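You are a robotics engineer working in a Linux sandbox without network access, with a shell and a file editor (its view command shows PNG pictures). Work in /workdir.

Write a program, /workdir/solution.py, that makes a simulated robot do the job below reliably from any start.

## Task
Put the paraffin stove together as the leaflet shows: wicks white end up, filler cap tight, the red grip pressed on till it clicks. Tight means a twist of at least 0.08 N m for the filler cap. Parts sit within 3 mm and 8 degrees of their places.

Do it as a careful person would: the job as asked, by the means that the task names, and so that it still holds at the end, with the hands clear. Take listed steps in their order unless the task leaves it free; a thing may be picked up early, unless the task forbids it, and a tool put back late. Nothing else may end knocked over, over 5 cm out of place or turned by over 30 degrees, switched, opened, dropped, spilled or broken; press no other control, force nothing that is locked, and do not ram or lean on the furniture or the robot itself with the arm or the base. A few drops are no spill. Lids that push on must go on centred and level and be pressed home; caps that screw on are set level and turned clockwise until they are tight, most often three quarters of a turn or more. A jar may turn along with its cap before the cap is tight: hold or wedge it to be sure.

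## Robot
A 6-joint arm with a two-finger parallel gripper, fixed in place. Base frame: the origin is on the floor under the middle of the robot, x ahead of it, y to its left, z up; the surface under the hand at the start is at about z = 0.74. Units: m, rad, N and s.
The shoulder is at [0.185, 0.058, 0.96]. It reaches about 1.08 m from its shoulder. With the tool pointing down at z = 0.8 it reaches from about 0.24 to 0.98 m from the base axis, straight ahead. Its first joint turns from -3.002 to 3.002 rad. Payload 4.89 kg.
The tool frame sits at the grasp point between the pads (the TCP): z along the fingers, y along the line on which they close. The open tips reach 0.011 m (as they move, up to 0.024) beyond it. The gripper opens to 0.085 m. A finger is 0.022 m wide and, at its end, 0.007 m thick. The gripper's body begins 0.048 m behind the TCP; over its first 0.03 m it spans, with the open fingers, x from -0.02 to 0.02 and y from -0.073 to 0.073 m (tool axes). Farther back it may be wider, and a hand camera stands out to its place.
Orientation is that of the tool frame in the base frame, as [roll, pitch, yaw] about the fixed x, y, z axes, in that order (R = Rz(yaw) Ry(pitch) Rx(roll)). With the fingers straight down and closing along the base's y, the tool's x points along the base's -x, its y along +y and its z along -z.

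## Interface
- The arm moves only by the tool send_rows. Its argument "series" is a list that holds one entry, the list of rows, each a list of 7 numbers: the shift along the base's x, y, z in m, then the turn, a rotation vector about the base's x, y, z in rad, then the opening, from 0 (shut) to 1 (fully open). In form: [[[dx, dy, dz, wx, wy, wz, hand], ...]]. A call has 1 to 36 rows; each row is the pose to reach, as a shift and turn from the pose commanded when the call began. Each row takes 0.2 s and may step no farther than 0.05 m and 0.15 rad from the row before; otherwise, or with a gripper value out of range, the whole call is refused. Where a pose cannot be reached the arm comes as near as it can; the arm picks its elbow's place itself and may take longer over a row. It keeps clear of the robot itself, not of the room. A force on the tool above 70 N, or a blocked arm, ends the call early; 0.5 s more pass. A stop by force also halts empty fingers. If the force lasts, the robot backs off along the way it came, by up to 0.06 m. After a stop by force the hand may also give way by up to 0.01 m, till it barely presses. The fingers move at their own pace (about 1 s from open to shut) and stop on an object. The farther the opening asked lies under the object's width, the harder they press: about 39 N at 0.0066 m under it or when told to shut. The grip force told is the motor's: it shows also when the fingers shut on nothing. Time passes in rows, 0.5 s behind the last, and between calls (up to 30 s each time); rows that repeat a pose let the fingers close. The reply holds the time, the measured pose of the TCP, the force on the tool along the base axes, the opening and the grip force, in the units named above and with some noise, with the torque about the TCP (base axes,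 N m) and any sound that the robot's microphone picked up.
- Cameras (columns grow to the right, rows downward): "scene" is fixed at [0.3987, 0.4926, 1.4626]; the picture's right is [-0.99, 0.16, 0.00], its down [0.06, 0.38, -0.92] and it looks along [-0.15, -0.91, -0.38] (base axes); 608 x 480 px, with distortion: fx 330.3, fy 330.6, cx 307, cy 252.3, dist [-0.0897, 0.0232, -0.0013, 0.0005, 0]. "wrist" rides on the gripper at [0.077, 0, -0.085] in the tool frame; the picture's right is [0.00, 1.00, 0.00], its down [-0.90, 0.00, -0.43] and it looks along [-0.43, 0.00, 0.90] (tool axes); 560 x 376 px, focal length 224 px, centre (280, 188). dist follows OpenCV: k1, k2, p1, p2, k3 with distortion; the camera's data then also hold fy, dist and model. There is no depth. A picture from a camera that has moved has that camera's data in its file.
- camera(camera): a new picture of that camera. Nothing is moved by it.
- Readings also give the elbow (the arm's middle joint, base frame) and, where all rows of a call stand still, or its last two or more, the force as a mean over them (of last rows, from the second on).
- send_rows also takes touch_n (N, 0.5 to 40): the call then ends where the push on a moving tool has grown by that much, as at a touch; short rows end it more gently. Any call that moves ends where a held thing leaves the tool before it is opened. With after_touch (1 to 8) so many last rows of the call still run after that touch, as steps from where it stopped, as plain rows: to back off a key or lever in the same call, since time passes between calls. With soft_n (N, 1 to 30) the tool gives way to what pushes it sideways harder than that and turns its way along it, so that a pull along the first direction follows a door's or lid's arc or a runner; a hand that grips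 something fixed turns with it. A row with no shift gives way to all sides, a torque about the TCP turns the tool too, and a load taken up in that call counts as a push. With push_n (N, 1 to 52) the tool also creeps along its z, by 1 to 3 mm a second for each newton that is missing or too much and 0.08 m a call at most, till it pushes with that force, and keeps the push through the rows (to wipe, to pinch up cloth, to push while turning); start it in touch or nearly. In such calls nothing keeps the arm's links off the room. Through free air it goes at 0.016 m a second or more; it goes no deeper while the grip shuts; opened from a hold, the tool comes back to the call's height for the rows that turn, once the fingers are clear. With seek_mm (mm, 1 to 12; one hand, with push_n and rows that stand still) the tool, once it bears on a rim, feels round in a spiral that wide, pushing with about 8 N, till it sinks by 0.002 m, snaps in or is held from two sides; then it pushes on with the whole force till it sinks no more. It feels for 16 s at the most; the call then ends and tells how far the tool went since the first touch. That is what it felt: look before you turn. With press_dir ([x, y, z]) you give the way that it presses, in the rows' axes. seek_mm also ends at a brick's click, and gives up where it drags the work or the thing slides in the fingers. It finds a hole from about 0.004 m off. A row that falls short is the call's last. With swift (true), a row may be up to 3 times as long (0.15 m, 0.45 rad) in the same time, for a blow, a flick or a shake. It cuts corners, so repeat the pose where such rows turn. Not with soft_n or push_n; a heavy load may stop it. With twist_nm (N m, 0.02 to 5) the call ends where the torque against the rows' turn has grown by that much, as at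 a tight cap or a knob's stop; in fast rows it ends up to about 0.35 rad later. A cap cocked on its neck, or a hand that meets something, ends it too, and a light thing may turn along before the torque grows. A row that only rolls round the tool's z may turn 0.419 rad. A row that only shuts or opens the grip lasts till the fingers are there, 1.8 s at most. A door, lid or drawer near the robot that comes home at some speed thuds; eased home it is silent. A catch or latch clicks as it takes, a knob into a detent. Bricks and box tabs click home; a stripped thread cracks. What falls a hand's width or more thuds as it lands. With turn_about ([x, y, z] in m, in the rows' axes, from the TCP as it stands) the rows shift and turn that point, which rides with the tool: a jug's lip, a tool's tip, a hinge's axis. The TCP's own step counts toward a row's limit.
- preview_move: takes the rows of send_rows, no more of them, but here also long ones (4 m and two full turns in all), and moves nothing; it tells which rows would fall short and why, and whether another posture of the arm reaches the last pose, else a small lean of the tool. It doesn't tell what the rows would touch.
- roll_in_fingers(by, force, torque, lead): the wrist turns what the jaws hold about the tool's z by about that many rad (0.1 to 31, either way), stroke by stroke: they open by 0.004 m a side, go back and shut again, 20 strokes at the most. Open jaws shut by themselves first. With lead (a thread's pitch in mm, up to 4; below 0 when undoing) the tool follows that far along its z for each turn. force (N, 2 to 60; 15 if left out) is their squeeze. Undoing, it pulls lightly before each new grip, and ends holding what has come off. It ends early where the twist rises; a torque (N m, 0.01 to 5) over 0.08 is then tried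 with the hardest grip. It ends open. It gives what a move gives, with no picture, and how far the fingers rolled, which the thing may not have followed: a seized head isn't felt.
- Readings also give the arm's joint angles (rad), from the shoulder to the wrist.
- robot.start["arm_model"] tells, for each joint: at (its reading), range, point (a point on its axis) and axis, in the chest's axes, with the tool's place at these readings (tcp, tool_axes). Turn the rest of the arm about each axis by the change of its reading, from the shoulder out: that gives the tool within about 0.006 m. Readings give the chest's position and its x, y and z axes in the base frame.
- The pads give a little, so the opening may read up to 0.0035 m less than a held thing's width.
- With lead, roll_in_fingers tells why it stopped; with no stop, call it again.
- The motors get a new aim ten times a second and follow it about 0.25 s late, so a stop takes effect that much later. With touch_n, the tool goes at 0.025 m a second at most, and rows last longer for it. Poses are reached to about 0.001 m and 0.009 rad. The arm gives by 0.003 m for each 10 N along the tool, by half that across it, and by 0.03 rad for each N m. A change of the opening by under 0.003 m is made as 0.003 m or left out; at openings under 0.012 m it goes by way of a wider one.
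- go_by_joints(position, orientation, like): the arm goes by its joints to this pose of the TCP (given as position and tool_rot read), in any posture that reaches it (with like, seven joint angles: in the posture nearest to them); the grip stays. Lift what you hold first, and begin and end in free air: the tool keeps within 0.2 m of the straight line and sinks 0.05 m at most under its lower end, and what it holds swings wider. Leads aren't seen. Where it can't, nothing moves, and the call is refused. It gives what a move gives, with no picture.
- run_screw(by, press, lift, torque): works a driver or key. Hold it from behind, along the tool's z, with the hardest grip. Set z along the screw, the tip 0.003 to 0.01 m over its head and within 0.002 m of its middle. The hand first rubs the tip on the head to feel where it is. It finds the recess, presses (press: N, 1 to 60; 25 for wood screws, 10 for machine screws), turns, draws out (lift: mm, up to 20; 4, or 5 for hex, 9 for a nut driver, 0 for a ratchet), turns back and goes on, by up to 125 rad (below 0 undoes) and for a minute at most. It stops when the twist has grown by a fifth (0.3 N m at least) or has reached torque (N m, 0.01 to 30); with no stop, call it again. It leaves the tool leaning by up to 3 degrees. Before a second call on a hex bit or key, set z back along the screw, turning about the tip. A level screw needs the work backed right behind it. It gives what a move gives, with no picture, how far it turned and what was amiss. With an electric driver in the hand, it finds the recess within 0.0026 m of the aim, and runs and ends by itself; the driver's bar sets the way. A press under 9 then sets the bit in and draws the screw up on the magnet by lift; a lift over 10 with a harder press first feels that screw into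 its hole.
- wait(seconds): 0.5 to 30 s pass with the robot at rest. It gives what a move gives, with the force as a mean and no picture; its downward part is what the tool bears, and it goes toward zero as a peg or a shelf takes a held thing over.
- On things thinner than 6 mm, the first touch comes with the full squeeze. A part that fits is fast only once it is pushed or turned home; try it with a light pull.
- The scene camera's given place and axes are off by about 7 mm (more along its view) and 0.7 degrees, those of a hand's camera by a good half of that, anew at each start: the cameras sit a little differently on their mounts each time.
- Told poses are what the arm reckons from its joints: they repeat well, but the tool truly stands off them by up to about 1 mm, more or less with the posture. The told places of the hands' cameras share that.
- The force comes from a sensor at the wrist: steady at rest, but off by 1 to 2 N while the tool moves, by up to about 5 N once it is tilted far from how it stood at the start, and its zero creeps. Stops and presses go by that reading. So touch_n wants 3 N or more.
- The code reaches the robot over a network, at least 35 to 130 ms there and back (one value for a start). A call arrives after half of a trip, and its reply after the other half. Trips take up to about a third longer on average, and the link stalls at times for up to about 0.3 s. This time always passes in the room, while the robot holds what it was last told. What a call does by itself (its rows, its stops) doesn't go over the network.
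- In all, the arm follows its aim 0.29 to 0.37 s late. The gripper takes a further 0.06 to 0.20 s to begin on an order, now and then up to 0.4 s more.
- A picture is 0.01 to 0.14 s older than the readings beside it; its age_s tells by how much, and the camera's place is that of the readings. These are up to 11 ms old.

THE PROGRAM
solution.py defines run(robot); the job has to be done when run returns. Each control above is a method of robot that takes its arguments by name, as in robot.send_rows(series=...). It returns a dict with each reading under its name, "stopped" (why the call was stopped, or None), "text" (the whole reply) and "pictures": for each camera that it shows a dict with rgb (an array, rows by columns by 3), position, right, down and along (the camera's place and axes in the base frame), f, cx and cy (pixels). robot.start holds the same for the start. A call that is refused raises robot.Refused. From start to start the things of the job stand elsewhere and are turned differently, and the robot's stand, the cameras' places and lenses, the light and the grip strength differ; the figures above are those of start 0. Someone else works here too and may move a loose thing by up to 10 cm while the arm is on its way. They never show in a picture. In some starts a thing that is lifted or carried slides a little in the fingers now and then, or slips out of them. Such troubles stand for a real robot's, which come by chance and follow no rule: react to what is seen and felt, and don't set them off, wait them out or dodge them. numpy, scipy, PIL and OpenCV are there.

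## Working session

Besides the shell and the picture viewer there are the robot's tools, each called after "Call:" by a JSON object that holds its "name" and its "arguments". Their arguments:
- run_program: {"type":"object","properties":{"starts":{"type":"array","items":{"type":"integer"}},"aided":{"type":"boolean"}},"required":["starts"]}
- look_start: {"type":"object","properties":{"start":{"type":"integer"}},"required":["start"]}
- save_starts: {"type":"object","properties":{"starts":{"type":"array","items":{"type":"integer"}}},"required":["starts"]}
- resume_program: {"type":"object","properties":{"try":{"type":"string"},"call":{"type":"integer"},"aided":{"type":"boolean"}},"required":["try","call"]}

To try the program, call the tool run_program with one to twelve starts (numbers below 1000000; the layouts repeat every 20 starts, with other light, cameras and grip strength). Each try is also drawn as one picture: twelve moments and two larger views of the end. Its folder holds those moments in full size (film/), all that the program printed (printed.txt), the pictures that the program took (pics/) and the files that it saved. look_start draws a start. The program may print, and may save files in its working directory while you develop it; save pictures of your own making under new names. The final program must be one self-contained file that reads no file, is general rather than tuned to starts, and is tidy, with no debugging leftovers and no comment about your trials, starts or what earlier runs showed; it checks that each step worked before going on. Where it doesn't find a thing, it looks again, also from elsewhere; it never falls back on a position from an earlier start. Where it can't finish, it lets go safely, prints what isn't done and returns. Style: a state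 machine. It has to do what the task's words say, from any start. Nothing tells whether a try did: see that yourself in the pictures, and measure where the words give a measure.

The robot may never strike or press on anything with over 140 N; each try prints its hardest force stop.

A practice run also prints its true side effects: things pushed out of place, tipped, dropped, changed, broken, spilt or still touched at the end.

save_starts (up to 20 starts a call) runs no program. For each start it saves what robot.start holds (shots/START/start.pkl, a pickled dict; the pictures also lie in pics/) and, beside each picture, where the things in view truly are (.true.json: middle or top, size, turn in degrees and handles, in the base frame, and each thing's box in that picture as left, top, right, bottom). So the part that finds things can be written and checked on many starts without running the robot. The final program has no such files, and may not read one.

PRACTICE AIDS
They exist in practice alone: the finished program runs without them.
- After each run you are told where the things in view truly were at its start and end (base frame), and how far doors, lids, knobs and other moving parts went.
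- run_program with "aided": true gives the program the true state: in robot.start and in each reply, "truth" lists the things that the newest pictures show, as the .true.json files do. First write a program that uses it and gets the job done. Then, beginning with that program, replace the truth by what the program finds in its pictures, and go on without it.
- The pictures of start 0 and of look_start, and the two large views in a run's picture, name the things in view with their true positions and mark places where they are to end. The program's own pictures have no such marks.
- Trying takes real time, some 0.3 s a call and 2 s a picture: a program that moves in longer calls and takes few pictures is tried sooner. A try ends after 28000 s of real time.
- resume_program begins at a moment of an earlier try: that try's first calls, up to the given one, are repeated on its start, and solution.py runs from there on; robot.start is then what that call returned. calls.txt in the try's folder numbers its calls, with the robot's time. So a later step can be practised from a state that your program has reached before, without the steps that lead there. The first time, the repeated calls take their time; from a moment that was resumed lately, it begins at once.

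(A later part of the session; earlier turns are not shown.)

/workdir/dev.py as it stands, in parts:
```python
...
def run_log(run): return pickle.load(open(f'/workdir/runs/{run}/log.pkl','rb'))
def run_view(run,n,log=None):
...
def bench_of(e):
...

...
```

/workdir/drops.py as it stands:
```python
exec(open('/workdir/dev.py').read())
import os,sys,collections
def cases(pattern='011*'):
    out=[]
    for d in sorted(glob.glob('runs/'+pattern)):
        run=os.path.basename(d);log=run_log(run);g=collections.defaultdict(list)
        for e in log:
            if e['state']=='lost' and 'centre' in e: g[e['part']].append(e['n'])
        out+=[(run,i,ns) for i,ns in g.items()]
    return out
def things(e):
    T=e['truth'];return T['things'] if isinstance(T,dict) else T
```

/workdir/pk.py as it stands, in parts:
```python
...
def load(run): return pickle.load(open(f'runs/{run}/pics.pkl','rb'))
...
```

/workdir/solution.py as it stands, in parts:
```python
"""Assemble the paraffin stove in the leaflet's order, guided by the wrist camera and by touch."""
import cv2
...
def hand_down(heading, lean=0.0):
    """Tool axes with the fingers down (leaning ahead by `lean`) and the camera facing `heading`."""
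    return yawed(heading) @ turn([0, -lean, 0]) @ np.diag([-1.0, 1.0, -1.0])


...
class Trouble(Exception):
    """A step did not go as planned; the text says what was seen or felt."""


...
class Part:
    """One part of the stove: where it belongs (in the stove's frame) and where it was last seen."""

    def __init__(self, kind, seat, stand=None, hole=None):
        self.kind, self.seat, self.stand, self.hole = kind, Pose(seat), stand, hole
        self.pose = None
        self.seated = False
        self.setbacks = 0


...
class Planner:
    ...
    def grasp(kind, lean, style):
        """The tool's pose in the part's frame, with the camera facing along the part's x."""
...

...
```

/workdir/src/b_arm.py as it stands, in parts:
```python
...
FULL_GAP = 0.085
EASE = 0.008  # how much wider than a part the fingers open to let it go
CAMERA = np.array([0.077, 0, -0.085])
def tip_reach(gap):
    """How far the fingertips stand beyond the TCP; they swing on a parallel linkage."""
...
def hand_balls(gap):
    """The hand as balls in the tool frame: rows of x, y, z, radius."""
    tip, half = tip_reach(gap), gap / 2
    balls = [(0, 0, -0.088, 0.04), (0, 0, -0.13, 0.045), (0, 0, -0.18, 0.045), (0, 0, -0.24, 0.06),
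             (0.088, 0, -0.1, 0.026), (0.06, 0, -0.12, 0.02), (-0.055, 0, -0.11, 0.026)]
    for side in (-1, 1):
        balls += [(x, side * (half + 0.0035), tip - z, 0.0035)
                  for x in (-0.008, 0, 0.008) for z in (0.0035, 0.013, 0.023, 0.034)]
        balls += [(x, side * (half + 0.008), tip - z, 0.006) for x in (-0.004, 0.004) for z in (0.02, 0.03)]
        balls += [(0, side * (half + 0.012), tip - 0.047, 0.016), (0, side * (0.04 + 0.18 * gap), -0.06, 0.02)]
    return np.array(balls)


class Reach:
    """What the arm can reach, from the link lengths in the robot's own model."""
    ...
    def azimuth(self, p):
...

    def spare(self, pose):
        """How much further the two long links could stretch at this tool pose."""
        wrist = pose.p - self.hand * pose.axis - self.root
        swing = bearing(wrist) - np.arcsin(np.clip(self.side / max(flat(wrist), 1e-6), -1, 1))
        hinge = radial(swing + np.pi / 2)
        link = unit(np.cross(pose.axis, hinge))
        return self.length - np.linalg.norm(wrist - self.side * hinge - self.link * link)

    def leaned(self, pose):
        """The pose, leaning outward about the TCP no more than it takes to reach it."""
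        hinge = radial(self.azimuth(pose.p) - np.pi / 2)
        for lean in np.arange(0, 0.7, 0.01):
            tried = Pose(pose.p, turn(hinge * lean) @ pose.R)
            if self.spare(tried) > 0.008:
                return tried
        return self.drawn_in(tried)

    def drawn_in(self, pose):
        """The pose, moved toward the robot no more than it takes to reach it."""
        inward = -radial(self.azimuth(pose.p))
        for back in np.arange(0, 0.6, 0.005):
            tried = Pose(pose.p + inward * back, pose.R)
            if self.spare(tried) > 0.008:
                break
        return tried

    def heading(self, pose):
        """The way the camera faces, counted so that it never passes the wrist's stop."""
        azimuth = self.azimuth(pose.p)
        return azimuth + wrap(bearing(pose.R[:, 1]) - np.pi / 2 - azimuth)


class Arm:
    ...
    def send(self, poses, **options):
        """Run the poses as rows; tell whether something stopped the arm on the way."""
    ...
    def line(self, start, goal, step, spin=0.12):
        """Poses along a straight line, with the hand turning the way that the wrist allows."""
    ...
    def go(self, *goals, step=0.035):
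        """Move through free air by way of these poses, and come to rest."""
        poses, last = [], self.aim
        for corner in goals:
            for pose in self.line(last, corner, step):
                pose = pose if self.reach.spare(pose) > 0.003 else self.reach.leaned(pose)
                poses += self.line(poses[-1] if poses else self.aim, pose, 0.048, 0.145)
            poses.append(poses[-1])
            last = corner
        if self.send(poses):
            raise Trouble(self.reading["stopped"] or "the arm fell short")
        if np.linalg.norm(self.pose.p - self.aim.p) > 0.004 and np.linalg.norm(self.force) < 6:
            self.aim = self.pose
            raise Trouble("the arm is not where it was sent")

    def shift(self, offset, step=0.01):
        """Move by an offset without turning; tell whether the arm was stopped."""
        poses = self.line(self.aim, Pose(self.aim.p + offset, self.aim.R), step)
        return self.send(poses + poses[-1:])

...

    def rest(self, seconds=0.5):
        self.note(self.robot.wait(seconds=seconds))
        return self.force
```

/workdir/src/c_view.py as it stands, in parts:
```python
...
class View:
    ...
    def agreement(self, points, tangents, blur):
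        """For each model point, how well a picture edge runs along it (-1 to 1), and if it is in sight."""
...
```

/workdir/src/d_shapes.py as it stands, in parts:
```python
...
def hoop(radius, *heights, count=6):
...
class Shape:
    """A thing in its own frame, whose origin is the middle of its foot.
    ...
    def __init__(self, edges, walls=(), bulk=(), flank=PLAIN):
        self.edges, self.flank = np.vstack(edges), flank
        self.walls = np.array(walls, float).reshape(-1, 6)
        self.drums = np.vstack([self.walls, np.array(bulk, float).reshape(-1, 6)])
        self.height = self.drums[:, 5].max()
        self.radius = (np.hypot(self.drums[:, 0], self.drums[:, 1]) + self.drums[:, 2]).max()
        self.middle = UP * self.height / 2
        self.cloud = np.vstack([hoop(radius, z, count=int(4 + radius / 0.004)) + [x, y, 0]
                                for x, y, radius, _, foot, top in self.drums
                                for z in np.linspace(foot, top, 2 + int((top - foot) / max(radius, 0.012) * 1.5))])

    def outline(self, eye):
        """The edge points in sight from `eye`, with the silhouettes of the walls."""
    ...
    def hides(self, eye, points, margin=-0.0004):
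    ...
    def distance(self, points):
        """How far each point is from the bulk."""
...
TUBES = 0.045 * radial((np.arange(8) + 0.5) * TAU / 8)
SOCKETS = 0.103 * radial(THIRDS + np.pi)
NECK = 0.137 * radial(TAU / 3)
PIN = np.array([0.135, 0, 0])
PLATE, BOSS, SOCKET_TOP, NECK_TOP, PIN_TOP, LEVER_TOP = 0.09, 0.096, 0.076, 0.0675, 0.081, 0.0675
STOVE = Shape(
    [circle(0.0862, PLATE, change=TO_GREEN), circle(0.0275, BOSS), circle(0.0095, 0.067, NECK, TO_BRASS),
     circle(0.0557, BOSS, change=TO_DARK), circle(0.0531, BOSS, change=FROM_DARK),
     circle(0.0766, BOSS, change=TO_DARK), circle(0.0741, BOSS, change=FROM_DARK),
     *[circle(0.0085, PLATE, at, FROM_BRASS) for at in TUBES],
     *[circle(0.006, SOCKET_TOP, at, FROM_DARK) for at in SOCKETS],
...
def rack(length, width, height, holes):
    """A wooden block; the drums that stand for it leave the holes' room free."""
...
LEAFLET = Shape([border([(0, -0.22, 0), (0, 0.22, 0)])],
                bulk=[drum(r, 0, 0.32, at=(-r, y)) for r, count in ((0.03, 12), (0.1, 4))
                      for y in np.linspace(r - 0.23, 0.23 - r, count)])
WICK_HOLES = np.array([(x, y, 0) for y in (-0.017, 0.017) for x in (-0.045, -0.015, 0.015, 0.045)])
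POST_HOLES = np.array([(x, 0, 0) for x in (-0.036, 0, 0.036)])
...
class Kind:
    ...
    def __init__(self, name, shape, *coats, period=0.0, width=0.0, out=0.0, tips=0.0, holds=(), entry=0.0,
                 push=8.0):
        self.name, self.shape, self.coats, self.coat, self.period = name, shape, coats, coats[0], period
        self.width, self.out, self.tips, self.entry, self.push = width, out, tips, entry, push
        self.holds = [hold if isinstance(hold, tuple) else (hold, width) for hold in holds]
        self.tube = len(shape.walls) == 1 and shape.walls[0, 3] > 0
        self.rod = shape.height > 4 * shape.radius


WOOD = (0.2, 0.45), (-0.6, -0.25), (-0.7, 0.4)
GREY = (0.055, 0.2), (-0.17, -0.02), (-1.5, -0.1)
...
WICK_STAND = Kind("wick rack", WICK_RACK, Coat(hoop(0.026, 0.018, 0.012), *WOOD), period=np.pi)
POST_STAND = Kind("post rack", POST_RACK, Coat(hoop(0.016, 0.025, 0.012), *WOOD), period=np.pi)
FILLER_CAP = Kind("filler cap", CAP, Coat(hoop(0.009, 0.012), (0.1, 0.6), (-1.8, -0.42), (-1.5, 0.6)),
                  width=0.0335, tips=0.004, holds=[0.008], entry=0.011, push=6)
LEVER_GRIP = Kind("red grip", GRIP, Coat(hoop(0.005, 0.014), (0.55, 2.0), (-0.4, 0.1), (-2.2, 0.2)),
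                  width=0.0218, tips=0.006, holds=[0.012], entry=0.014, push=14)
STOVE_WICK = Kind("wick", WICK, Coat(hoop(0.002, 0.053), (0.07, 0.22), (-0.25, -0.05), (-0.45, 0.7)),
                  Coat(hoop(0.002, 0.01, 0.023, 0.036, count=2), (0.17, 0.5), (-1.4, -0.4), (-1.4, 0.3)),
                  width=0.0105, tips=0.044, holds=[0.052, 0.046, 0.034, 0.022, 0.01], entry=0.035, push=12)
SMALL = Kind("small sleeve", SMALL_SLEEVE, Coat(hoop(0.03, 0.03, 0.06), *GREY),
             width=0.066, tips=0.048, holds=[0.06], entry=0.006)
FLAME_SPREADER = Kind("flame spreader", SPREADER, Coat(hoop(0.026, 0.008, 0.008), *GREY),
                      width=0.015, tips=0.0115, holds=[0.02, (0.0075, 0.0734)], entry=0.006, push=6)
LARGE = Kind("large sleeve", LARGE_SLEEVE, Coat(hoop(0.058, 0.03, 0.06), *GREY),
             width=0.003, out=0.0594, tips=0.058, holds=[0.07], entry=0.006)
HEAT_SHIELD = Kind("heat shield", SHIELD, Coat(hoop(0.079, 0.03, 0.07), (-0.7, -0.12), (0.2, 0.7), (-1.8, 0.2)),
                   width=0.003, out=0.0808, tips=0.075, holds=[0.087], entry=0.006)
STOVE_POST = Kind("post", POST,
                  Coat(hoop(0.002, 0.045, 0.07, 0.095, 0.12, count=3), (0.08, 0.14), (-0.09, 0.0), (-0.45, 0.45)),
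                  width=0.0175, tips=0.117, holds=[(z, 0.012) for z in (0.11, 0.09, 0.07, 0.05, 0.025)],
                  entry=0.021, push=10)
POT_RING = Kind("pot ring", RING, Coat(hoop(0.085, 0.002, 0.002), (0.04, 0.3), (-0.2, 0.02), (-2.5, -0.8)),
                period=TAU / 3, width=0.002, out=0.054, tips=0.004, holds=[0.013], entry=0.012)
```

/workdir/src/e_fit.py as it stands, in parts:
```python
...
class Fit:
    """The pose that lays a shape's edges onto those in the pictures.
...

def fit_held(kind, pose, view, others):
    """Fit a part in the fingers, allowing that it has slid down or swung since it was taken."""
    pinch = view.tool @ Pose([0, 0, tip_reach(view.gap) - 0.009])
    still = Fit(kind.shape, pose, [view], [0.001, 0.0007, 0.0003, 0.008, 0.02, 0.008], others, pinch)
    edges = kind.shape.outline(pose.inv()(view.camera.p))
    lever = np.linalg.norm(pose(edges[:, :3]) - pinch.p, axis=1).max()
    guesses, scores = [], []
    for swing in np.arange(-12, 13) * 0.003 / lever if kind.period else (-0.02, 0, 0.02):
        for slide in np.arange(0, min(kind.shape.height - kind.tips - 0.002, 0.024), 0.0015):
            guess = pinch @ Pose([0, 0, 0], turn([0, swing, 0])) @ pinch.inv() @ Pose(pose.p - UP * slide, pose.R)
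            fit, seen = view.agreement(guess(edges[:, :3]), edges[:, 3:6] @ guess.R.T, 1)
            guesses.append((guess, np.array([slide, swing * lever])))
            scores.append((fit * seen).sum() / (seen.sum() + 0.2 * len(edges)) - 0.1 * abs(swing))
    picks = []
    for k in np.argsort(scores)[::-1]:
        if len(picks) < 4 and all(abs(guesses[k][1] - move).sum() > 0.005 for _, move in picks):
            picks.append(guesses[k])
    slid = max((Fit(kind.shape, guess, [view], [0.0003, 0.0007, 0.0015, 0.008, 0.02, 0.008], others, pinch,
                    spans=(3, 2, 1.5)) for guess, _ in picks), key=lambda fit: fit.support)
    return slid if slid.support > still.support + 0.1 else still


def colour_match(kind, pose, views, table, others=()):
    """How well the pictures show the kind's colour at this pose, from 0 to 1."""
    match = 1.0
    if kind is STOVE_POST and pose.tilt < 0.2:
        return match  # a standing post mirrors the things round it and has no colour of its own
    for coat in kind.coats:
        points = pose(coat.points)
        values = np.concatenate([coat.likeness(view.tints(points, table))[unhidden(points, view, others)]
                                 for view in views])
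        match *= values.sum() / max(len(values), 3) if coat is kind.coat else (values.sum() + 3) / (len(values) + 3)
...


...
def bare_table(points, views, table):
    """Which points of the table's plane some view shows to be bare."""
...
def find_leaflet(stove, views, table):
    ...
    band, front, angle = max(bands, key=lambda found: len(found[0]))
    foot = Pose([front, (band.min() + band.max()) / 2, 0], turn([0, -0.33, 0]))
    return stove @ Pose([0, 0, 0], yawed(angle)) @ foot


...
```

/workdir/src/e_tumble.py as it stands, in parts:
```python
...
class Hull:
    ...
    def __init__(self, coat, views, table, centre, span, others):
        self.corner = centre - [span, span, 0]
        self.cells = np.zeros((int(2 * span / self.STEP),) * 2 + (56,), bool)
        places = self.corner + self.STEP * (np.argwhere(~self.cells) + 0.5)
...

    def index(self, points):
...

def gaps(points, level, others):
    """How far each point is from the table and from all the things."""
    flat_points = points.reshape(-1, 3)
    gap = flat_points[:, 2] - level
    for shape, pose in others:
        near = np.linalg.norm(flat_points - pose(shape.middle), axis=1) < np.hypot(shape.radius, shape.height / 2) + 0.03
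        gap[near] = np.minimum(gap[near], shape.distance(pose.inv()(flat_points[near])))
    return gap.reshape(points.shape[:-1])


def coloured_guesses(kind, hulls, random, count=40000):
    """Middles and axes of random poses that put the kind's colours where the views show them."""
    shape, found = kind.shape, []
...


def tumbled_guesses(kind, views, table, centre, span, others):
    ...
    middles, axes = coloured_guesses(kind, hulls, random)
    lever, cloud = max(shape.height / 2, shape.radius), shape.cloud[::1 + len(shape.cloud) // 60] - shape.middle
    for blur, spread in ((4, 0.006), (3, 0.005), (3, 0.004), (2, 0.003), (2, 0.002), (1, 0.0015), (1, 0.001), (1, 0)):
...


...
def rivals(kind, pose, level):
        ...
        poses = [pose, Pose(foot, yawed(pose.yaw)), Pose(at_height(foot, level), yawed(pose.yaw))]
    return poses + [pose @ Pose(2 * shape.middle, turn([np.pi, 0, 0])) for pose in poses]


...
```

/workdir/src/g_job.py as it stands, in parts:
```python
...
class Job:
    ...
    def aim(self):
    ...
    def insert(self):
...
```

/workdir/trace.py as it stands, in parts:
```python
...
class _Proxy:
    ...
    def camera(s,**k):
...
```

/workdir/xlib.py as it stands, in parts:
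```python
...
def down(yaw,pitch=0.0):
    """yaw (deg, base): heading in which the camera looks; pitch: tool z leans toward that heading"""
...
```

```bash
cd /workdir; cat > src/a_head.py <<'E'
"""Assemble the paraffin stove in the leaflet's order, guided by the wrist camera and by touch."""
from functools import lru_cache

import cv2
import numpy as np
from scipy.ndimage import binary_dilation
from scipy.spatial.transform import Rotation

UP = np.array([0.0, 0.0, 1.0])
TAU = 2 * np.pi
TABLE = 0.74


class Trouble(Exception):
    """A step did not go as planned; the text says what was seen or felt."""


# ---------------------------------------------------------------- geometry

def unit(v):
    return v / np.maximum(np.linalg.norm(v, axis=-1, keepdims=True), 1e-12)


def wrap(angle, period=TAU):
    return (angle + period / 2) % period - period / 2


def turn(vector):
    return Rotation.from_rotvec(vector).as_matrix()


def yawed(angle):
    return turn(np.multiply.outer(angle, UP))


def pitched(angle):
    return turn(np.multiply.outer(angle, [0, 1, 0]))


def radial(angle):
    angle = np.asarray(angle, float)
    return np.stack([np.cos(angle), np.sin(angle), np.zeros_like(angle)], -1)


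def bearing(v):
    return np.arctan2(v[..., 1], v[..., 0])


def flat(v):
    return np.hypot(v[..., 0], v[..., 1])


def at_height(p, z):
    return np.array([p[0], p[1], z])


def hand_down(heading, lean=0.0):
    """Tool axes with the fingers down (leaning ahead by `lean`) and the camera facing `heading`."""
    return yawed(heading) @ pitched(-lean) @ np.diag([-1.0, 1.0, -1.0])


class Pose:
    """A rigid frame, or a stack of them: origin p and axes R (as columns)."""

    def __init__(self, p=(0, 0, 0), R=np.eye(3)):
        self.R = np.array(R, float)
        self.p = np.array(p, float) + np.zeros(self.R.shape[:-1])

    def __matmul__(self, other):
        return Pose(self.p + (self.R @ other.p[..., None])[..., 0], self.R @ other.R)

    def __call__(self, points):
        origin = self.p[:, None] if self.p.ndim > 1 else self.p
        return np.asarray(points, float) @ self.R.swapaxes(-1, -2) + origin

    def __getitem__(self, index):
        return Pose(self.p[index], self.R[index])

    def inv(self):
        return Pose(-(self.p[..., None, :] @ self.R)[..., 0, :], self.R.swapaxes(-1, -2))

    def times(self, other):
        """Every pose of this stack followed by every pose of the other, as one stack."""
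        both = self[:, None] @ other
        return Pose(both.p.reshape(-1, 3), both.R.reshape(-1, 3, 3))

    def shifted(self, offset):
        return Pose(self.p + offset, self.R)

    @property
    def axis(self):
        return self.R[..., 2]

    @property
    def yaw(self):
        return bearing(self.R[..., 0])

    @property
    def tilt(self):
        return np.arccos(np.clip(self.R[..., 2, 2], -1, 1))
E
python3 - <<'E'
s=open('/workdir/src/b_arm.py').read()
s=s.replace('''        balls += [(x, side * (half + 0.008), tip - z, 0.006) for x in (-0.004, 0.004) for z in (0.02, 0.03)]
''','''        balls += [(x, side * (half + y), tip, 0) for x in (-0.011, 0.011) for y in (0, 0.007)]
        balls += [(x, side * (half + 0.008), tip - z, 0.006) for x in (-0.004, 0.004) for z in (0.02, 0.03)]
''')
a=s.index('    def spare');b=s.index('    def leaned')
s=s[:a]+'''    def wrist(self, pose):
        """Where the forearm ends, the axis that it hinges on, and the way from there to the hand."""
        centre = pose.p - self.hand * pose.axis
        out = centre - self.root
        hinge = radial(bearing(out) - np.arcsin(np.clip(self.side / (flat(out) + 1e-6), -1, 1)) + np.pi / 2)
        link = unit(np.cross(pose.axis, hinge))
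        return centre - self.side * hinge - self.link * link, hinge, link

    def spare(self, pose):
        """How much further the two long links could stretch at this tool pose."""
        return self.length - np.linalg.norm(self.wrist(pose)[0] - self.root, axis=-1)

    def strain(self, poses):
        """A cost for each tool pose: for turning and slanting the hand, and infinite out of reach."""
        end, _, link = self.wrist(poses)
        heading, slant = self.heading(poses) - self.azimuth(poses.p), np.pi - poses.tilt
        fine = ((abs(heading) < 2.3) & (slant < 1.08) & ((link * poses.R[..., 0]).sum(-1) < 0.92)
                & (self.spare(poses) > 0.008) & (flat(end - self.root) > 0.2))
        return np.where(fine, 0.3 * heading ** 2 + 1.5 * slant ** 2, np.inf)

'''+s[b:]
s=s.replace("bearing(pose.R[:, 1])","bearing(pose.R[..., 1])")
s=s.replace("tried = Pose(pose.p + inward * back, pose.R)","tried = pose.shifted(inward * back)")
s=s.replace('''            poses.append(poses[-1])
            last = corner
        if self.send(poses):''','''            last = corner
        if self.send(poses + poses[-1:]):''')
s=s.replace("self.line(self.aim, Pose(self.aim.p + offset, self.aim.R), step)","self.line(self.aim, self.aim.shifted(offset), step)")
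s=s[:s.index('    def rest(self')].rstrip()+'\n'
open('/workdir/src/b_arm.py','w').write(s)
s=open('/workdir/src/d_shapes.py').read()
s=s.replace('''        self.rod = shape.height > 4 * shape.radius
''','''        self.rod = shape.height > 4 * shape.radius
        self.size = max(shape.height / 2, shape.radius)
        self.play = 0.012 if self.rod and width < 0.015 else 0.016
''')
s=s.replace("holds=[0.008]","holds=[0.005, 0.008, 0.011]").replace("holds=[0.012]","holds=[0.007, 0.012, 0.016]")
s=s.replace('''        self.middle = UP * self.height / 2
''','''        self.middle = UP * self.height / 2
        self.flip = Pose(2 * self.middle, turn([np.pi, 0, 0]))
''')
open('/workdir/src/d_shapes.py','w').write(s)
s=open('/workdir/src/e_tumble.py').read()
s=s.replace("pose @ Pose(2 * shape.middle, turn([np.pi, 0, 0])) for pose in poses","pose @ shape.flip for pose in poses")
s=s.replace("max(shape.height / 2, shape.radius)","kind.size").replace("* 2 + (56,)","* 2 + (70,)")
a=s.index('def gaps');b=s.index('def coloured_guesses')
s=s[:a]+'''def gaps(points, level, others):
    """How far each point is from the table and from all the things."""
    every = points.reshape(-1, 3)
    gap = every[:, 2] - level
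    for shape, pose in others:
        local = pose.inv()(every)
        near = (flat(local) < shape.radius + 0.07) & (local[:, 2] < shape.height + 0.07)
        gap[near] = np.minimum(gap[near], shape.distance(local[near]))
    return gap.reshape(points.shape[:-1])


'''+s[b:]
open('/workdir/src/e_tumble.py','w').write(s)
s=open('/workdir/src/e_fit.py').read()
a=s.index('def fit_held');b=s.index('def colour_match')
s=s[:a]+'''def fit_held(kind, pose, view, others, doubt):
    """Fit a part in the fingers, `doubt` from where it is believed, allowing that it has slid down or swung."""
    pinch = view.tool @ Pose([0, 0, tip_reach(view.gap) - 0.009])
    slack = np.array([0.001, 0.0007, 0.0003, 0.008, 0.02, 0.008]) + doubt * np.array([1, 0, 1, 0, 15, 0])
    still = Fit(kind.shape, pose, [view], slack, others, pinch)
    edges = kind.shape.outline(pose.inv()(view.camera.p))
    lever = np.linalg.norm(pose(edges[:, :3]) - pinch.p, axis=1).max()
    guesses, scores = [], []
    for swing in np.arange(-12, 13) * 0.003 / lever if kind.period or doubt else (-0.02, 0, 0.02):
        for slide in np.arange(-3 * doubt, min(kind.shape.height - kind.tips - 0.002, 0.024), 0.0015):
            guess = pinch @ Pose(R=pitched(swing)) @ pinch.inv() @ pose.shifted(-UP * slide)
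            fit, seen = view.agreement(guess(edges[:, :3]), edges[:, 3:6] @ guess.R.T, 1)
            guesses.append((guess, np.array([slide, swing * lever])))
            scores.append((fit * seen).sum() / (seen.sum() + 0.2 * len(edges)) - 0.1 * abs(swing))
    picks = []
    for k in np.argsort(scores)[::-1]:
        if len(picks) < 4 and all(abs(guesses[k][1] - move).sum() > 0.005 for _, move in picks):
            picks.append(guesses[k])
    slid = max((Fit(kind.shape, guess, [view], [0.0003 + doubt, 0.0007, 0.0015, 0.008, 0.02, 0.008], others, pinch,
                    spans=(3, 2, 1.5)) for guess, _ in picks), key=lambda fit: fit.support)
    return slid if slid.support > still.support + 0.1 else still


'''+s[b:]
s=s.replace("Pose([0, 0, 0], yawed(angle))","Pose(R=yawed(angle))").replace("turn([0, -0.33, 0])","pitched(-0.33)")
open('/workdir/src/e_fit.py','w').write(s)
E
cat > src/f_bench.py <<'E'


# ---------------------------------------------------------------- what stands where

class Part:
    """One part of the stove: where it belongs (in the stove's frame) and where it was last seen."""

    def __init__(self, kind, seat, stand=None, hole=None):
        self.kind, self.seat, self.stand, self.hole = kind, Pose(seat), stand, hole
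        self.pose = None
        self.seated = self.fastened = False
        self.failed_picks = []
        self.setbacks = 0


class Bench:
    """The stove, the leaflet, the racks and the parts, the parts in the leaflet's order."""

    def __init__(self):
        self.stove = self.leaflet = None
        self.racks = {}
        self.parts = [
            Part(FILLER_CAP, NECK + UP * 0.057), Part(LEVER_GRIP, PIN + UP * LEVER_TOP),
            *[Part(STOVE_WICK, tube + UP * 0.055, WICK_STAND, hole) for tube, hole in zip(TUBES, WICK_HOLES)],
            Part(SMALL, UP * PLATE), Part(FLAME_SPREADER, UP * 0.159), Part(LARGE, UP * PLATE),
            Part(HEAT_SHIELD, UP * PLATE),
            *[Part(STOVE_POST, socket + UP * 0.055, POST_STAND, hole) for socket, hole in zip(SOCKETS, POST_HOLES)],
            Part(POT_RING, UP * 0.195)]

    @property
    def level(self):
        return self.stove.p[2]

    def seat(self, part):
        return self.stove @ part.seat

    def in_seat(self, part, pose):
        pose = pose @ part.kind.shape.flip if part.kind.tube and pose.tilt > np.pi / 2 else pose
        return np.linalg.norm(pose.p - self.seat(part).p) < 0.003 and pose.tilt < 0.07

    def things(self, but=None):
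        """Everything known to stand about, as (shape, pose) pairs, the stove first."""
        things = [(shape, pose) for shape, pose in ((STOVE, self.stove), (LEAFLET, self.leaflet)) if pose]
        things += [(kind.shape, pose) for kind, pose in self.racks.items()]
        return things + [(p.kind.shape, p.pose) for p in self.parts if p.pose and p is not but]

    def set_rack(self, kind, pose):
        self.racks[kind] = pose
        for part in self.parts:
            if part.stand is kind:
                part.pose = Pose(pose(part.hole))

    def nests(self, part):
        """The poses in its seat and in the free holes of its rack."""
        holes = [self.racks[p.stand](p.hole) for p in self.parts if p.kind is part.kind and p.stand in self.racks]
        return [self.seat(part)] + [Pose(hole) for hole in holes
                                    if all(flat(p.pose.p - hole) > 0.01 for p in self.parts if p.pose and p is not part)]

    def assembly(self):
        """The stove with all that is seated on it, as one shape."""
        edges, walls, bulk = [STOVE.edges], [], list(STOVE.drums)
        for part in self.parts:
            if part.seated and not part.kind.period:
                shape, (x, y, z) = part.kind.shape, part.seat.p
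                edges.append(shape.edges + np.pad(part.seat.p, (0, 9)))
                walls += list(shape.walls + [x, y, 0, 0, z, z])
                bulk += list(shape.drums[len(shape.walls):] + [x, y, 0, 0, z, z])
        return Shape(edges, walls, bulk)

    def move_stove(self, pose):
        for part in self.parts:
            if part.seated:
                part.pose = pose @ self.stove.inv() @ part.pose
        self.stove = pose

    def obstacles(self, but, doubt):
        """Points on the things, each with the distance to keep from it; `doubt` more from the loose parts."""
        loose = [part.pose for part in self.parts if not part.seated and not part.stand]
        return np.vstack([np.zeros((0, 4))] + [
            np.insert(pose(shape.cloud), 3, 0.028 + doubt * (pose in loose), 1) for shape, pose in self.things(but)])


# ---------------------------------------------------------------- choosing how to hold a part

PAD_POINTS = [(0, 0.009, 1), (0, 0.0035, 1.5), *[(side * x, z, cost) for side in (-1, 1) for x, z, cost in
                                                 ((0.005, 0.006, 1.3), (0.005, 0.003, 1.8), (0.008, 0.003, 2.3))]]
FROM_ABOVE = [(0, up) for up in (0, 0.015, 0.03, 0.05, 0.08)]
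ALONG_FINGERS = [(0, 0), (0.013, 0), (0.026, 0), (0.04, 0), (0.04, 0.03), (0.04, 0.07), (0, 0.03)]


class Grasps:
    """Ways to hold a kind across one width: tool poses in its frame, and their costs.

    A row gives the height on the part, the lean against its axis, the point of the pads, and the cost.
    The `usual` grasps suit a part that stands upright and are reached from above.
    """

    def __init__(self, kind, width, rows, usual=False):
        self.width, self.usual, self.open = width, usual, min(width + kind.play, FULL_GAP)
        self.ways = FROM_ABOVE if usual else ALONG_FINGERS
        self.seats = usual or kind.rod or (width == kind.width and kind is not FILLER_CAP)
        rows = [(*row, side) for row in rows for side in ((-1, 1) if kind.out else (1,))]
        height, lean, x, z, self.costs, side = np.array(rows).T
        axes = hand_down(np.pi * (side < 0) * bool(kind.period), lean)
        pinch = kind.out * radial(0 * side if kind.period else side * np.pi / 2) + UP * height[:, None]
        self.poses = Pose(pinch, axes) @ Pose(np.stack([-x, 0 * x, z - tip_reach(width)], 1))
        if not usual:
            clear = self.room(kind, width, 0) > -0.0015
            for back in (0, 0.013, 0.026):
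                clear &= self.room(kind, self.open, back) > 0.002
            self.poses, self.costs = self.poses[clear], self.costs[clear]

    def room(self, kind, gap, back):
        balls = hand_balls(gap)
        return (gaps(self.poses(balls[:, :3] - UP * back), -np.inf, [(kind.shape, Pose())]) - balls[:, 3]).min(1)


@lru_cache(maxsize=None)
def grasp_families(kind, usual):
    if usual:
        leans = (0,) if kind is FILLER_CAP else (0, 0.12, 0.24, 0.36, 0.5)
        return [Grasps(kind, kind.width, [(kind.tips + 0.009 * np.cos(lean) + 0.011 * np.sin(lean), lean, 0, 0.009,
                                           4 * lean) for lean in leans], True)]
    sag = 20 * (kind is STOVE_POST)
    return [Grasps(kind, width, [(height, lean, x, z, cost + sag * abs(height - kind.size))
                                 for height, across in kind.holds if across == width
                                 for lean in np.radians(np.arange(-170, 181, 10)) for x, z, cost in PAD_POINTS])
            for width in sorted({across for _, across in kind.holds})]


def spins(kind):
    return Pose(R=yawed(np.arange(0, TAU - 0.01, kind.period or TAU / 24)))


def equals(kind, pose):
    """The poses that look the same as this one; of a round part, some have their y level."""
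    if not kind.period:
        pose = Pose(pose.p, yawed(bearing(pose.axis)) @ pitched(pose.tilt))
    ends = [pose, pose @ kind.shape.flip] if kind.tube else [pose]
    return Pose([end.p for end in ends], [end.R for end in ends]).times(spins(kind))


def attitudes(kind):
    """The poses in which a part may be put down, with its middle over the origin, and their costs."""
    if kind.rod:
        tilts = {90: 3, 0: 0} if kind is STOVE_WICK else {90: 3}
    elif kind.size > kind.shape.height:
        tilts = {0: 0, 20: 1, 40: 3, 60: 6} if kind is not FILLER_CAP else {0: 0, 90: 6, 180: 12}
    else:
        tilts = {0: 0, 90: 6, 180: 12}
    poses = Pose(R=pitched(np.radians(list(tilts)))).times(spins(kind))
    offsets = -poses(kind.shape.middle[None])[:, 0]
    offsets[:, 2] = -poses(kind.shape.cloud)[..., 2].min(1)
    return poses.shifted(offsets), np.repeat(list(tilts.values()), len(offsets) // len(tilts))


class Plan:
    """A way to take a part that lies at `pose`: `grasp` is the tool's pose in the part's frame."""

    def __init__(self, cost, pose, family, grasp, direct):
        self.cost, self.pose, self.family, self.grasp, self.direct = cost, pose, family, grasp, direct

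    def approach(self, kind):
        """The tool's poses on the way to the part: hovering, close by, and round it."""
        pick = self.pose @ self.grasp
        if self.family.usual:
            near = pick.shifted(UP * (kind.shape.height - kind.tips + 0.008))
            return near.shifted(UP * 0.017), near, pick
        near = pick.shifted(-0.04 * pick.axis)
        return near.shifted(UP * 0.03), near, pick


class Planner:
    """Chooses grasps and places at which the hand has room and the arm reaches."""

    DETOUR = 14  # the cost of putting a part down to take it anew

    def __init__(self, bench, reach):
        self.bench, self.reach = bench, reach

    def costs(self, tools, gap, ways, part, squeeze=0.002, sink=0.0):
        """The cost of each tool pose, reached by `ways` (back along the fingers, up).

        The hand may seem to reach into things by `squeeze` and into the table by `sink`, at a price.
        """
        costs, balls, level = self.reach.strain(tools), hand_balls(gap), self.bench.level
        floor = (tools.p[:, 2:] + tools.R[:, 2] @ balls[:, :3].T - balls[:, 3] * 1.1).min(1) - level
        costs += np.where(floor > 0.0005 - sink, 500 * np.maximum(0.0015 - floor, 0), np.inf)
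        room, things = np.full(len(costs), 0.01), self.bench.things(part)
        radii = np.append(balls[:, 3], [0.06] * 3)
        for back, up in ways:
            live = np.flatnonzero(np.isfinite(costs) & (room > -squeeze))
            moved = tools[live].shifted(UP * up - back * tools.axis[live])
            end, hinge, _ = self.reach.wrist(moved)
            links = end[:, None] + hinge[:, None] * self.reach.side * np.array([[0], [0.5], [1]])
            clear = gaps(np.hstack([moved(balls[:, :3]), links]), -np.inf, things) - radii
            room[live] = np.minimum(room[live], np.minimum(clear.min(1), end[:, 2] - 0.07 - level))
            costs[live] += 15 * np.maximum(0.008 - self.reach.spare(moved), 0)
        return np.where(room > -squeeze, costs + 200 * (0.01 - room) + 1000 * np.maximum(0.002 - room, 0), np.inf)

    def seating(self, part, family, grasps):
        """The seat's equal poses, and their costs (rows) for each of the grasps (columns)."""
        kind = part.kind
        seats = self.bench.seat(part) @ spins(kind)
        short = 0.3 * kind.entry * (kind.rod and not family.usual)
        tools = seats.shifted(UP * short).times(grasps)
        rise = 0.12 if kind.tube or kind is STOVE_POST else 0.08
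        costs = self.costs(tools, family.width + EASE, FROM_ABOVE[:-1] + [(0, rise)], part,
                           0.008 if family.usual else 0.001)
        return seats, costs.reshape(len(seats.p), -1)

    def seat_for(self, part, plan):
        """The best of the seat's equal poses, with its mouth in the camera's sight if that can be."""
        seats, costs = self.seating(part, plan.family, plan.grasp[None])
        above = UP * (part.kind.entry + 0.008)
        for k in np.flatnonzero(np.isfinite(costs[:, 0]) & (not part.kind.out)):
            eye, mouth = (seats[k] @ plan.grasp)(CAMERA) + above, seats[k](above[None])
            costs[k] += 0.6 * any(shape.hides(pose.inv()(eye), pose.inv()(mouth))[0]
                                  for shape, pose in self.bench.things(part))
        return seats[costs.argmin()]

    @staticmethod
    def laying(kind, family, grasps):
        """The attitudes for putting a part down on an open table, and their costs (rows) for each grasp."""
        poses, costs = attitudes(kind)
        tools, balls = poses.times(grasps), hand_balls(family.open)
        floor = (tools.p[:, 2:] + tools.R[:, 2] @ balls[:, :3].T - balls[:, 3] * 1.1).min(1)
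        slant = np.pi - tools.tilt
        extra = np.where((floor > -0.002) & (slant < 1.06), 1.5 * slant ** 2 + 500 * np.maximum(0.001 - floor, 0), np.inf)
        return poses, costs[:, None] + extra.reshape(len(costs), -1)

    def place_for(self, part, plan, views, table):
        """A pose on a bare, roomy stretch of the table in which the held part can be put down."""
        bench, kind = self.bench, part.kind
        spots = bench.stove(np.mgrid[-0.14:0.2:0.02, -0.5:0.5:0.02, :1].reshape(3, -1).T)
        points = bench.obstacles(part, 0)[:, :3]
        room = np.array([flat(points - spot).min() for spot in spots]) - kind.size
        bare = bare_table(spots[:, None] + hoop(kind.size + 0.03, 0, 0), views, table).mean(1)
        ranks = 60 * np.maximum(0.1 - room, 0) + 1000 * (room < 0.01) + 30 * (1 - bare) + 3 * flat(spots - plan.pose.p)
        poses, costs = self.laying(kind, plan.family, plan.grasp[None])
        best = np.argsort(costs[:, 0])[:8]
        options = []
        for k in np.argsort(ranks)[:40:4]:
            places = Pose(spots[k], yawed(np.arange(12) * TAU / 12)).times(poses[best])
            totals = (self.costs(places @ plan.grasp, plan.family.open, ALONG_FINGERS, part, 0, 0.003)
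                      + np.tile(costs[best, 0], 12) + ranks[k])
            options.append((totals.min(), places[totals.argmin()]))
        cost, place = min(options, key=lambda option: option[0])
        if cost > 100:
            raise Trouble(f"there is no place to put the {kind.name} down")
        return place

    def plans(self, part, family):
        """The cheapest plans of a family: to seat the part at once, and to put it down first."""
        poses = equals(part.kind, part.pose)
        tools = poses.times(family.poses)
        costs = self.costs(tools, family.open, family.ways, part, 0.008 if family.usual else 0.001)
        for pick in part.failed_picks:
            costs += 4 * (np.linalg.norm(tools.p - pick.p, axis=1) < 0.01) * ((tools.R * pick.R).sum((1, 2)) > 2.85)
        costs = costs.reshape(len(poses.p), -1) + family.costs
        live = np.flatnonzero(np.isfinite(costs.min(0)))
        if len(live):
            grasps = family.poses[live]
            endings = [(False, self.DETOUR + self.laying(part.kind, family, grasps)[1].min(0))]
            if family.seats:
                endings.append((True, self.seating(part, family, grasps)[1].min(0)))
            for direct, ending in endings:
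                totals = costs[:, live].min(0) + ending
                k = totals.argmin()
                yield Plan(totals[k], poses[costs[:, live[k]].argmin()], family, grasps[k], direct)

    def picking(self, part):
        """The cheapest plan for a part, or None."""
        plans = []
        for usual in (True, False):
            if not any(plan.cost < 8 for plan in plans) and not (usual and equals(part.kind, part.pose).tilt.min() > 0.1):
                plans += [plan for family in grasp_families(part.kind, usual) for plan in self.plans(part, family)]
        return min((plan for plan in plans if plan.cost < np.inf), key=lambda plan: plan.cost, default=None)
E
cat > t32.py <<'E'
import os
os.environ['OMP_NUM_THREADS']=os.environ['OPENBLAS_NUM_THREADS']='1'
exec(open('/workdir/drops.py').read())
C=cases();F=pickle.load(open('found.pkl','rb'));LF=pickle.load(open('leaf.pkl','rb'));TR=pickle.load(open('true2.pkl','rb'))
sel=[k for k,c in enumerate(C) if c[1] in eval(sys.argv[1]) and F.get(k)]
sel.sort(key=lambda k:(min(C[k][1],2) if C[k][1]<10 else 14 if 14<=C[k][1]<17 else C[k][1]))
for k in sel:
    run,i,ns=C[k];log=run_log(run);e=log[ns[0]];b=bench_of(e);part=b.parts[i];b.leaflet=Pose(*LF[run][1:])
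    st=pickle.load(open(f'shots/{int(run[9:])%20}/start.pkl','rb'));P=Planner(b,Reach(st))
    part.pose=Pose(*F[k][0][5:7])
    if part.pose.tilt<.06 and part.kind.rod: continue
    t=time.time();p=P.picking(part);s=f'{k} {part.kind.name[:6]} t{np.degrees(part.pose.tilt):.0f} z{1000*(part.pose(part.kind.shape.middle)[2]-b.level):.0f} '
    if p:
        pick=p.pose@p.grasp;s+=f"c{p.cost:.1f} {'U' if p.family.usual else 'R'} sl{180-np.degrees(pick.tilt):.0f} "
        if p.direct: s+='seat sl%.0f'%(180-np.degrees((P.seat_for(part,p)@p.grasp).tilt))
        else:
            V=[run_view(run,n,log)[0] for n in ns]
            try: q=P.place_for(part,p,V,e['table']);s+='aside t%.0f sl%.0f at %s'%(np.degrees(q.tilt),180-np.degrees((q@p.grasp).tilt),(b.stove.inv()(q.p)[:2]*100).round())
            except Trouble as x: s+='NOPLACE'
    else: s+='NONE'
    print(s,'%.1fs'%(time.time()-t),end=' | ',flush=True)
E
python3 t32.py "range(18)"
```

```text
9 filler t1 z7 c0.3 U sl1 seat sl0 0.1s | 27 filler t1 z6 c0.3 U sl1 seat sl0 0.1s | 45 filler t0 z68 c0.3 U sl0 seat sl0 0.1s | 53 filler t176 z7 c23.3 R sl43 aside t90 sl50 at [18. 49.] 0.8s | 63 filler t175 z8 c25.7 R sl45 aside t90 sl50 at [17. 13.] 0.8s | 70 filler t0 z67 c0.3 U sl0 seat sl0 0.1s | 80 filler t175 z8 c33.7 R sl11 aside t180 sl10 at [12. 40.] 0.6s | 90 filler t0 z66 c0.3 U sl0 seat sl0 0.1s | 99 filler t178 z9 c23.6 R sl41 aside t90 sl50 at [15. 36.] 0.7s | 0 red gr t0 z81 c0.0 U sl0 seat sl0 0.1s | 10 red gr t91 z11 c26.9 R sl15 aside t90 sl0 at [19. 16.] 0.4s | 28 red gr t176 z11 c23.3 R sl44 aside t90 sl50 at [18. 15.] 1.1s | 54 red gr t90 z10 c4.9 R sl30 seat sl60 0.1s | 71 red gr t178 z11 c23.2 R sl48 aside t90 sl40 at [19. 14.] 1.7s | 81 red gr t90 z10 c25.5 R sl15 aside t90 sl0 at [-13. -44.] 0.6s | 3 wick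 t91 z5 NONE 0.1s | 11 wick t90 z5 c4.8 R sl40 seat sl50 0.2s | 19 wick t91 z29 c5.6 R sl43 seat sl50 0.9s | 21 wick t83 z4 c4.3 R sl33 seat sl50 0.1s | 29 wick t86 z94 NONE 0.8s | 30 wick t18 z113 c1.1 R sl13 seat sl10 8.4s | 37 wick t89 z5 c18.9 R sl1 aside t90 sl0 at [-11. -47.] 0.4s | 38 wick t91 z5 c18.7 R sl1 aside t90 sl0 at [-11. -47.] 0.4s | 39 wick t102 z11 c18.7 R sl12 aside t90 sl0 at [ -8. -48.] 0.8s | 47 wick t119 z18 c19.9 R sl16 aside t90 sl20 at [ 18. -48.] 1.1s | 56 wick t94 z97 c20.8 R sl16 aside t90 sl10 at [-11. -15.] 1.0s | 57 wick t79 z26 c3.9 R sl29 seat sl50 2.1s | 72 wick t90 z106 c5.0 R sl33 seat sl60 3.1s | 74 wick t88 z6 c4.5 R sl38 seat sl50 0.1s | 83 wick t88 z100 c5.1 R sl28 seat sl60 0.7s | 91 wick t87 z101 c6.0 R sl47 seat sl40 0.6s | 100 wick t87 z6 c5.1 R sl27 seat sl60 0.2s | 102 wick t101 z33 c5.7 R sl41 seat sl60 1.8s | 4 small  t0 z37 c0.0 U sl0 seat sl0 0.1s | 14 small  t7 z131 c1.0 R sl7 seat sl0 1.4s | 22 small  t180 z133 c0.0 U sl0 seat sl0 0.1s | 40 small  t89 z33 c3.6 R sl43 seat sl50 0.5s | 58 small  t90 z32 c3.1 R sl40 seat sl50 0.6s | 75 small  t90 z32 c5.3 R sl42 seat sl60 0.1s | 85 small  t90 z32 c22.7 R sl31 aside t90 sl10 at [17. 39.] 0.3s | 94 small  t0 z36 c0.0 U sl0 seat sl0 0.1s | 5 flame  t1 z109 c0.0 U sl1 seat sl0 0.1s | 15 flame  t2 z12 c0.0 U sl2 seat sl0 0.1s | 23 flame  t38 z122 c1.6 R sl38 seat sl0 1.0s | 59 flame  t2 z11 c0.0 U sl2 seat sl0 0.1s | 76 flame  t0 z12 c0.0 U sl0 seat sl0 0.1s | 86 flame  t1 z11 c0.0 U sl1 seat sl0 0.1s | 95 flame  t0 z11 c0.0 U sl0 seat sl0 0.1s | 6 large  t0 z39 c0.0 U sl0 seat sl0 0.1s | 16 large  t180 z40 c0.0 U sl0 seat sl0 0.1s | 24 large  t180 z40 c0.0 U sl0 seat sl0 0.1s | 42 large  t180 z39 c0.0 U sl0 seat sl0 0.1s | 60 large  t0 z39 c0.0 U sl0 seat sl0 0.1s | 77 large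  t11 z140 c1.1 R sl11 seat sl0 0.6s | 87 large  t177 z133 c0.0 U sl3 seat sl0 0.1s | 96 large  t0 z39 c0.0 U sl0 seat sl0 0.1s | 7 heat s t0 z49 c0.0 U sl0 seat sl0 0.1s | 17 heat s t159 z75 c1.1 R sl13 seat sl10 0.9s | 25 heat s t90 z81 c3.1 R sl50 seat sl40 0.2s | 43 heat s t0 z49 c0.0 U sl0 seat sl0 0.1s | 61 heat s t0 z48 c0.0 U sl0 seat sl0 0.1s | 78 heat s t0 z48 c0.0 U sl0 seat sl0 0.1s | 88 heat s t23 z76 c1.2 R sl15 seat sl10 1.0s | 97 heat s t2 z141 c0.0 U sl2 seat sl0 0.1s | 32 post t89 z9 c8.1 R sl33 seat sl60 0.4s | 33 post t89 z7 c4.0 R sl39 seat sl50 0.2s | 49 post t88 z8 NONE 0.0s | 50 post t65 z38 c4.2 R sl27 seat sl60 2.5s | 51 post t89 z8 c4.7 R sl39 seat sl50 0.1s | 67 post t87 z8 c7.8 R sl27 seat sl60 0.3s | 68 post t85 z11 c4.7 R sl25 seat sl60 0.6s | 103 post t89 z8 c5.8 R sl29 seat sl60 0.2s | 104 post t89 z8 c6.1 R sl29 seat sl60 0.2s | 8 pot ri t0 z10 c0.0 U sl0 seat sl0 0.0s | 18 pot ri t38 z65 c2.0 R sl36 seat sl10 0.4s | 26 pot ri t0 z10 c0.0 U sl0 seat sl0 0.0s | 35 pot ri t0 z9 c0.1 U sl0 seat sl0 0.0s | 44 pot ri t0 z10 c0.1 U sl0 seat sl0 0.0s | 52 pot ri t62 z163 c3.9 R sl42 seat sl20 0.1s | 62 pot ri t0 z10 c0.1 U sl0 seat sl0 0.0s | 79 pot ri t0 z10 c0.1 U sl0 seat sl0 0.0s | 98 pot ri t0 z10 c0.2 U sl0 seat sl0 0.0s | 105 pot ri t21 z47 c1.3 R sl21 seat sl0 0.2s | 
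```

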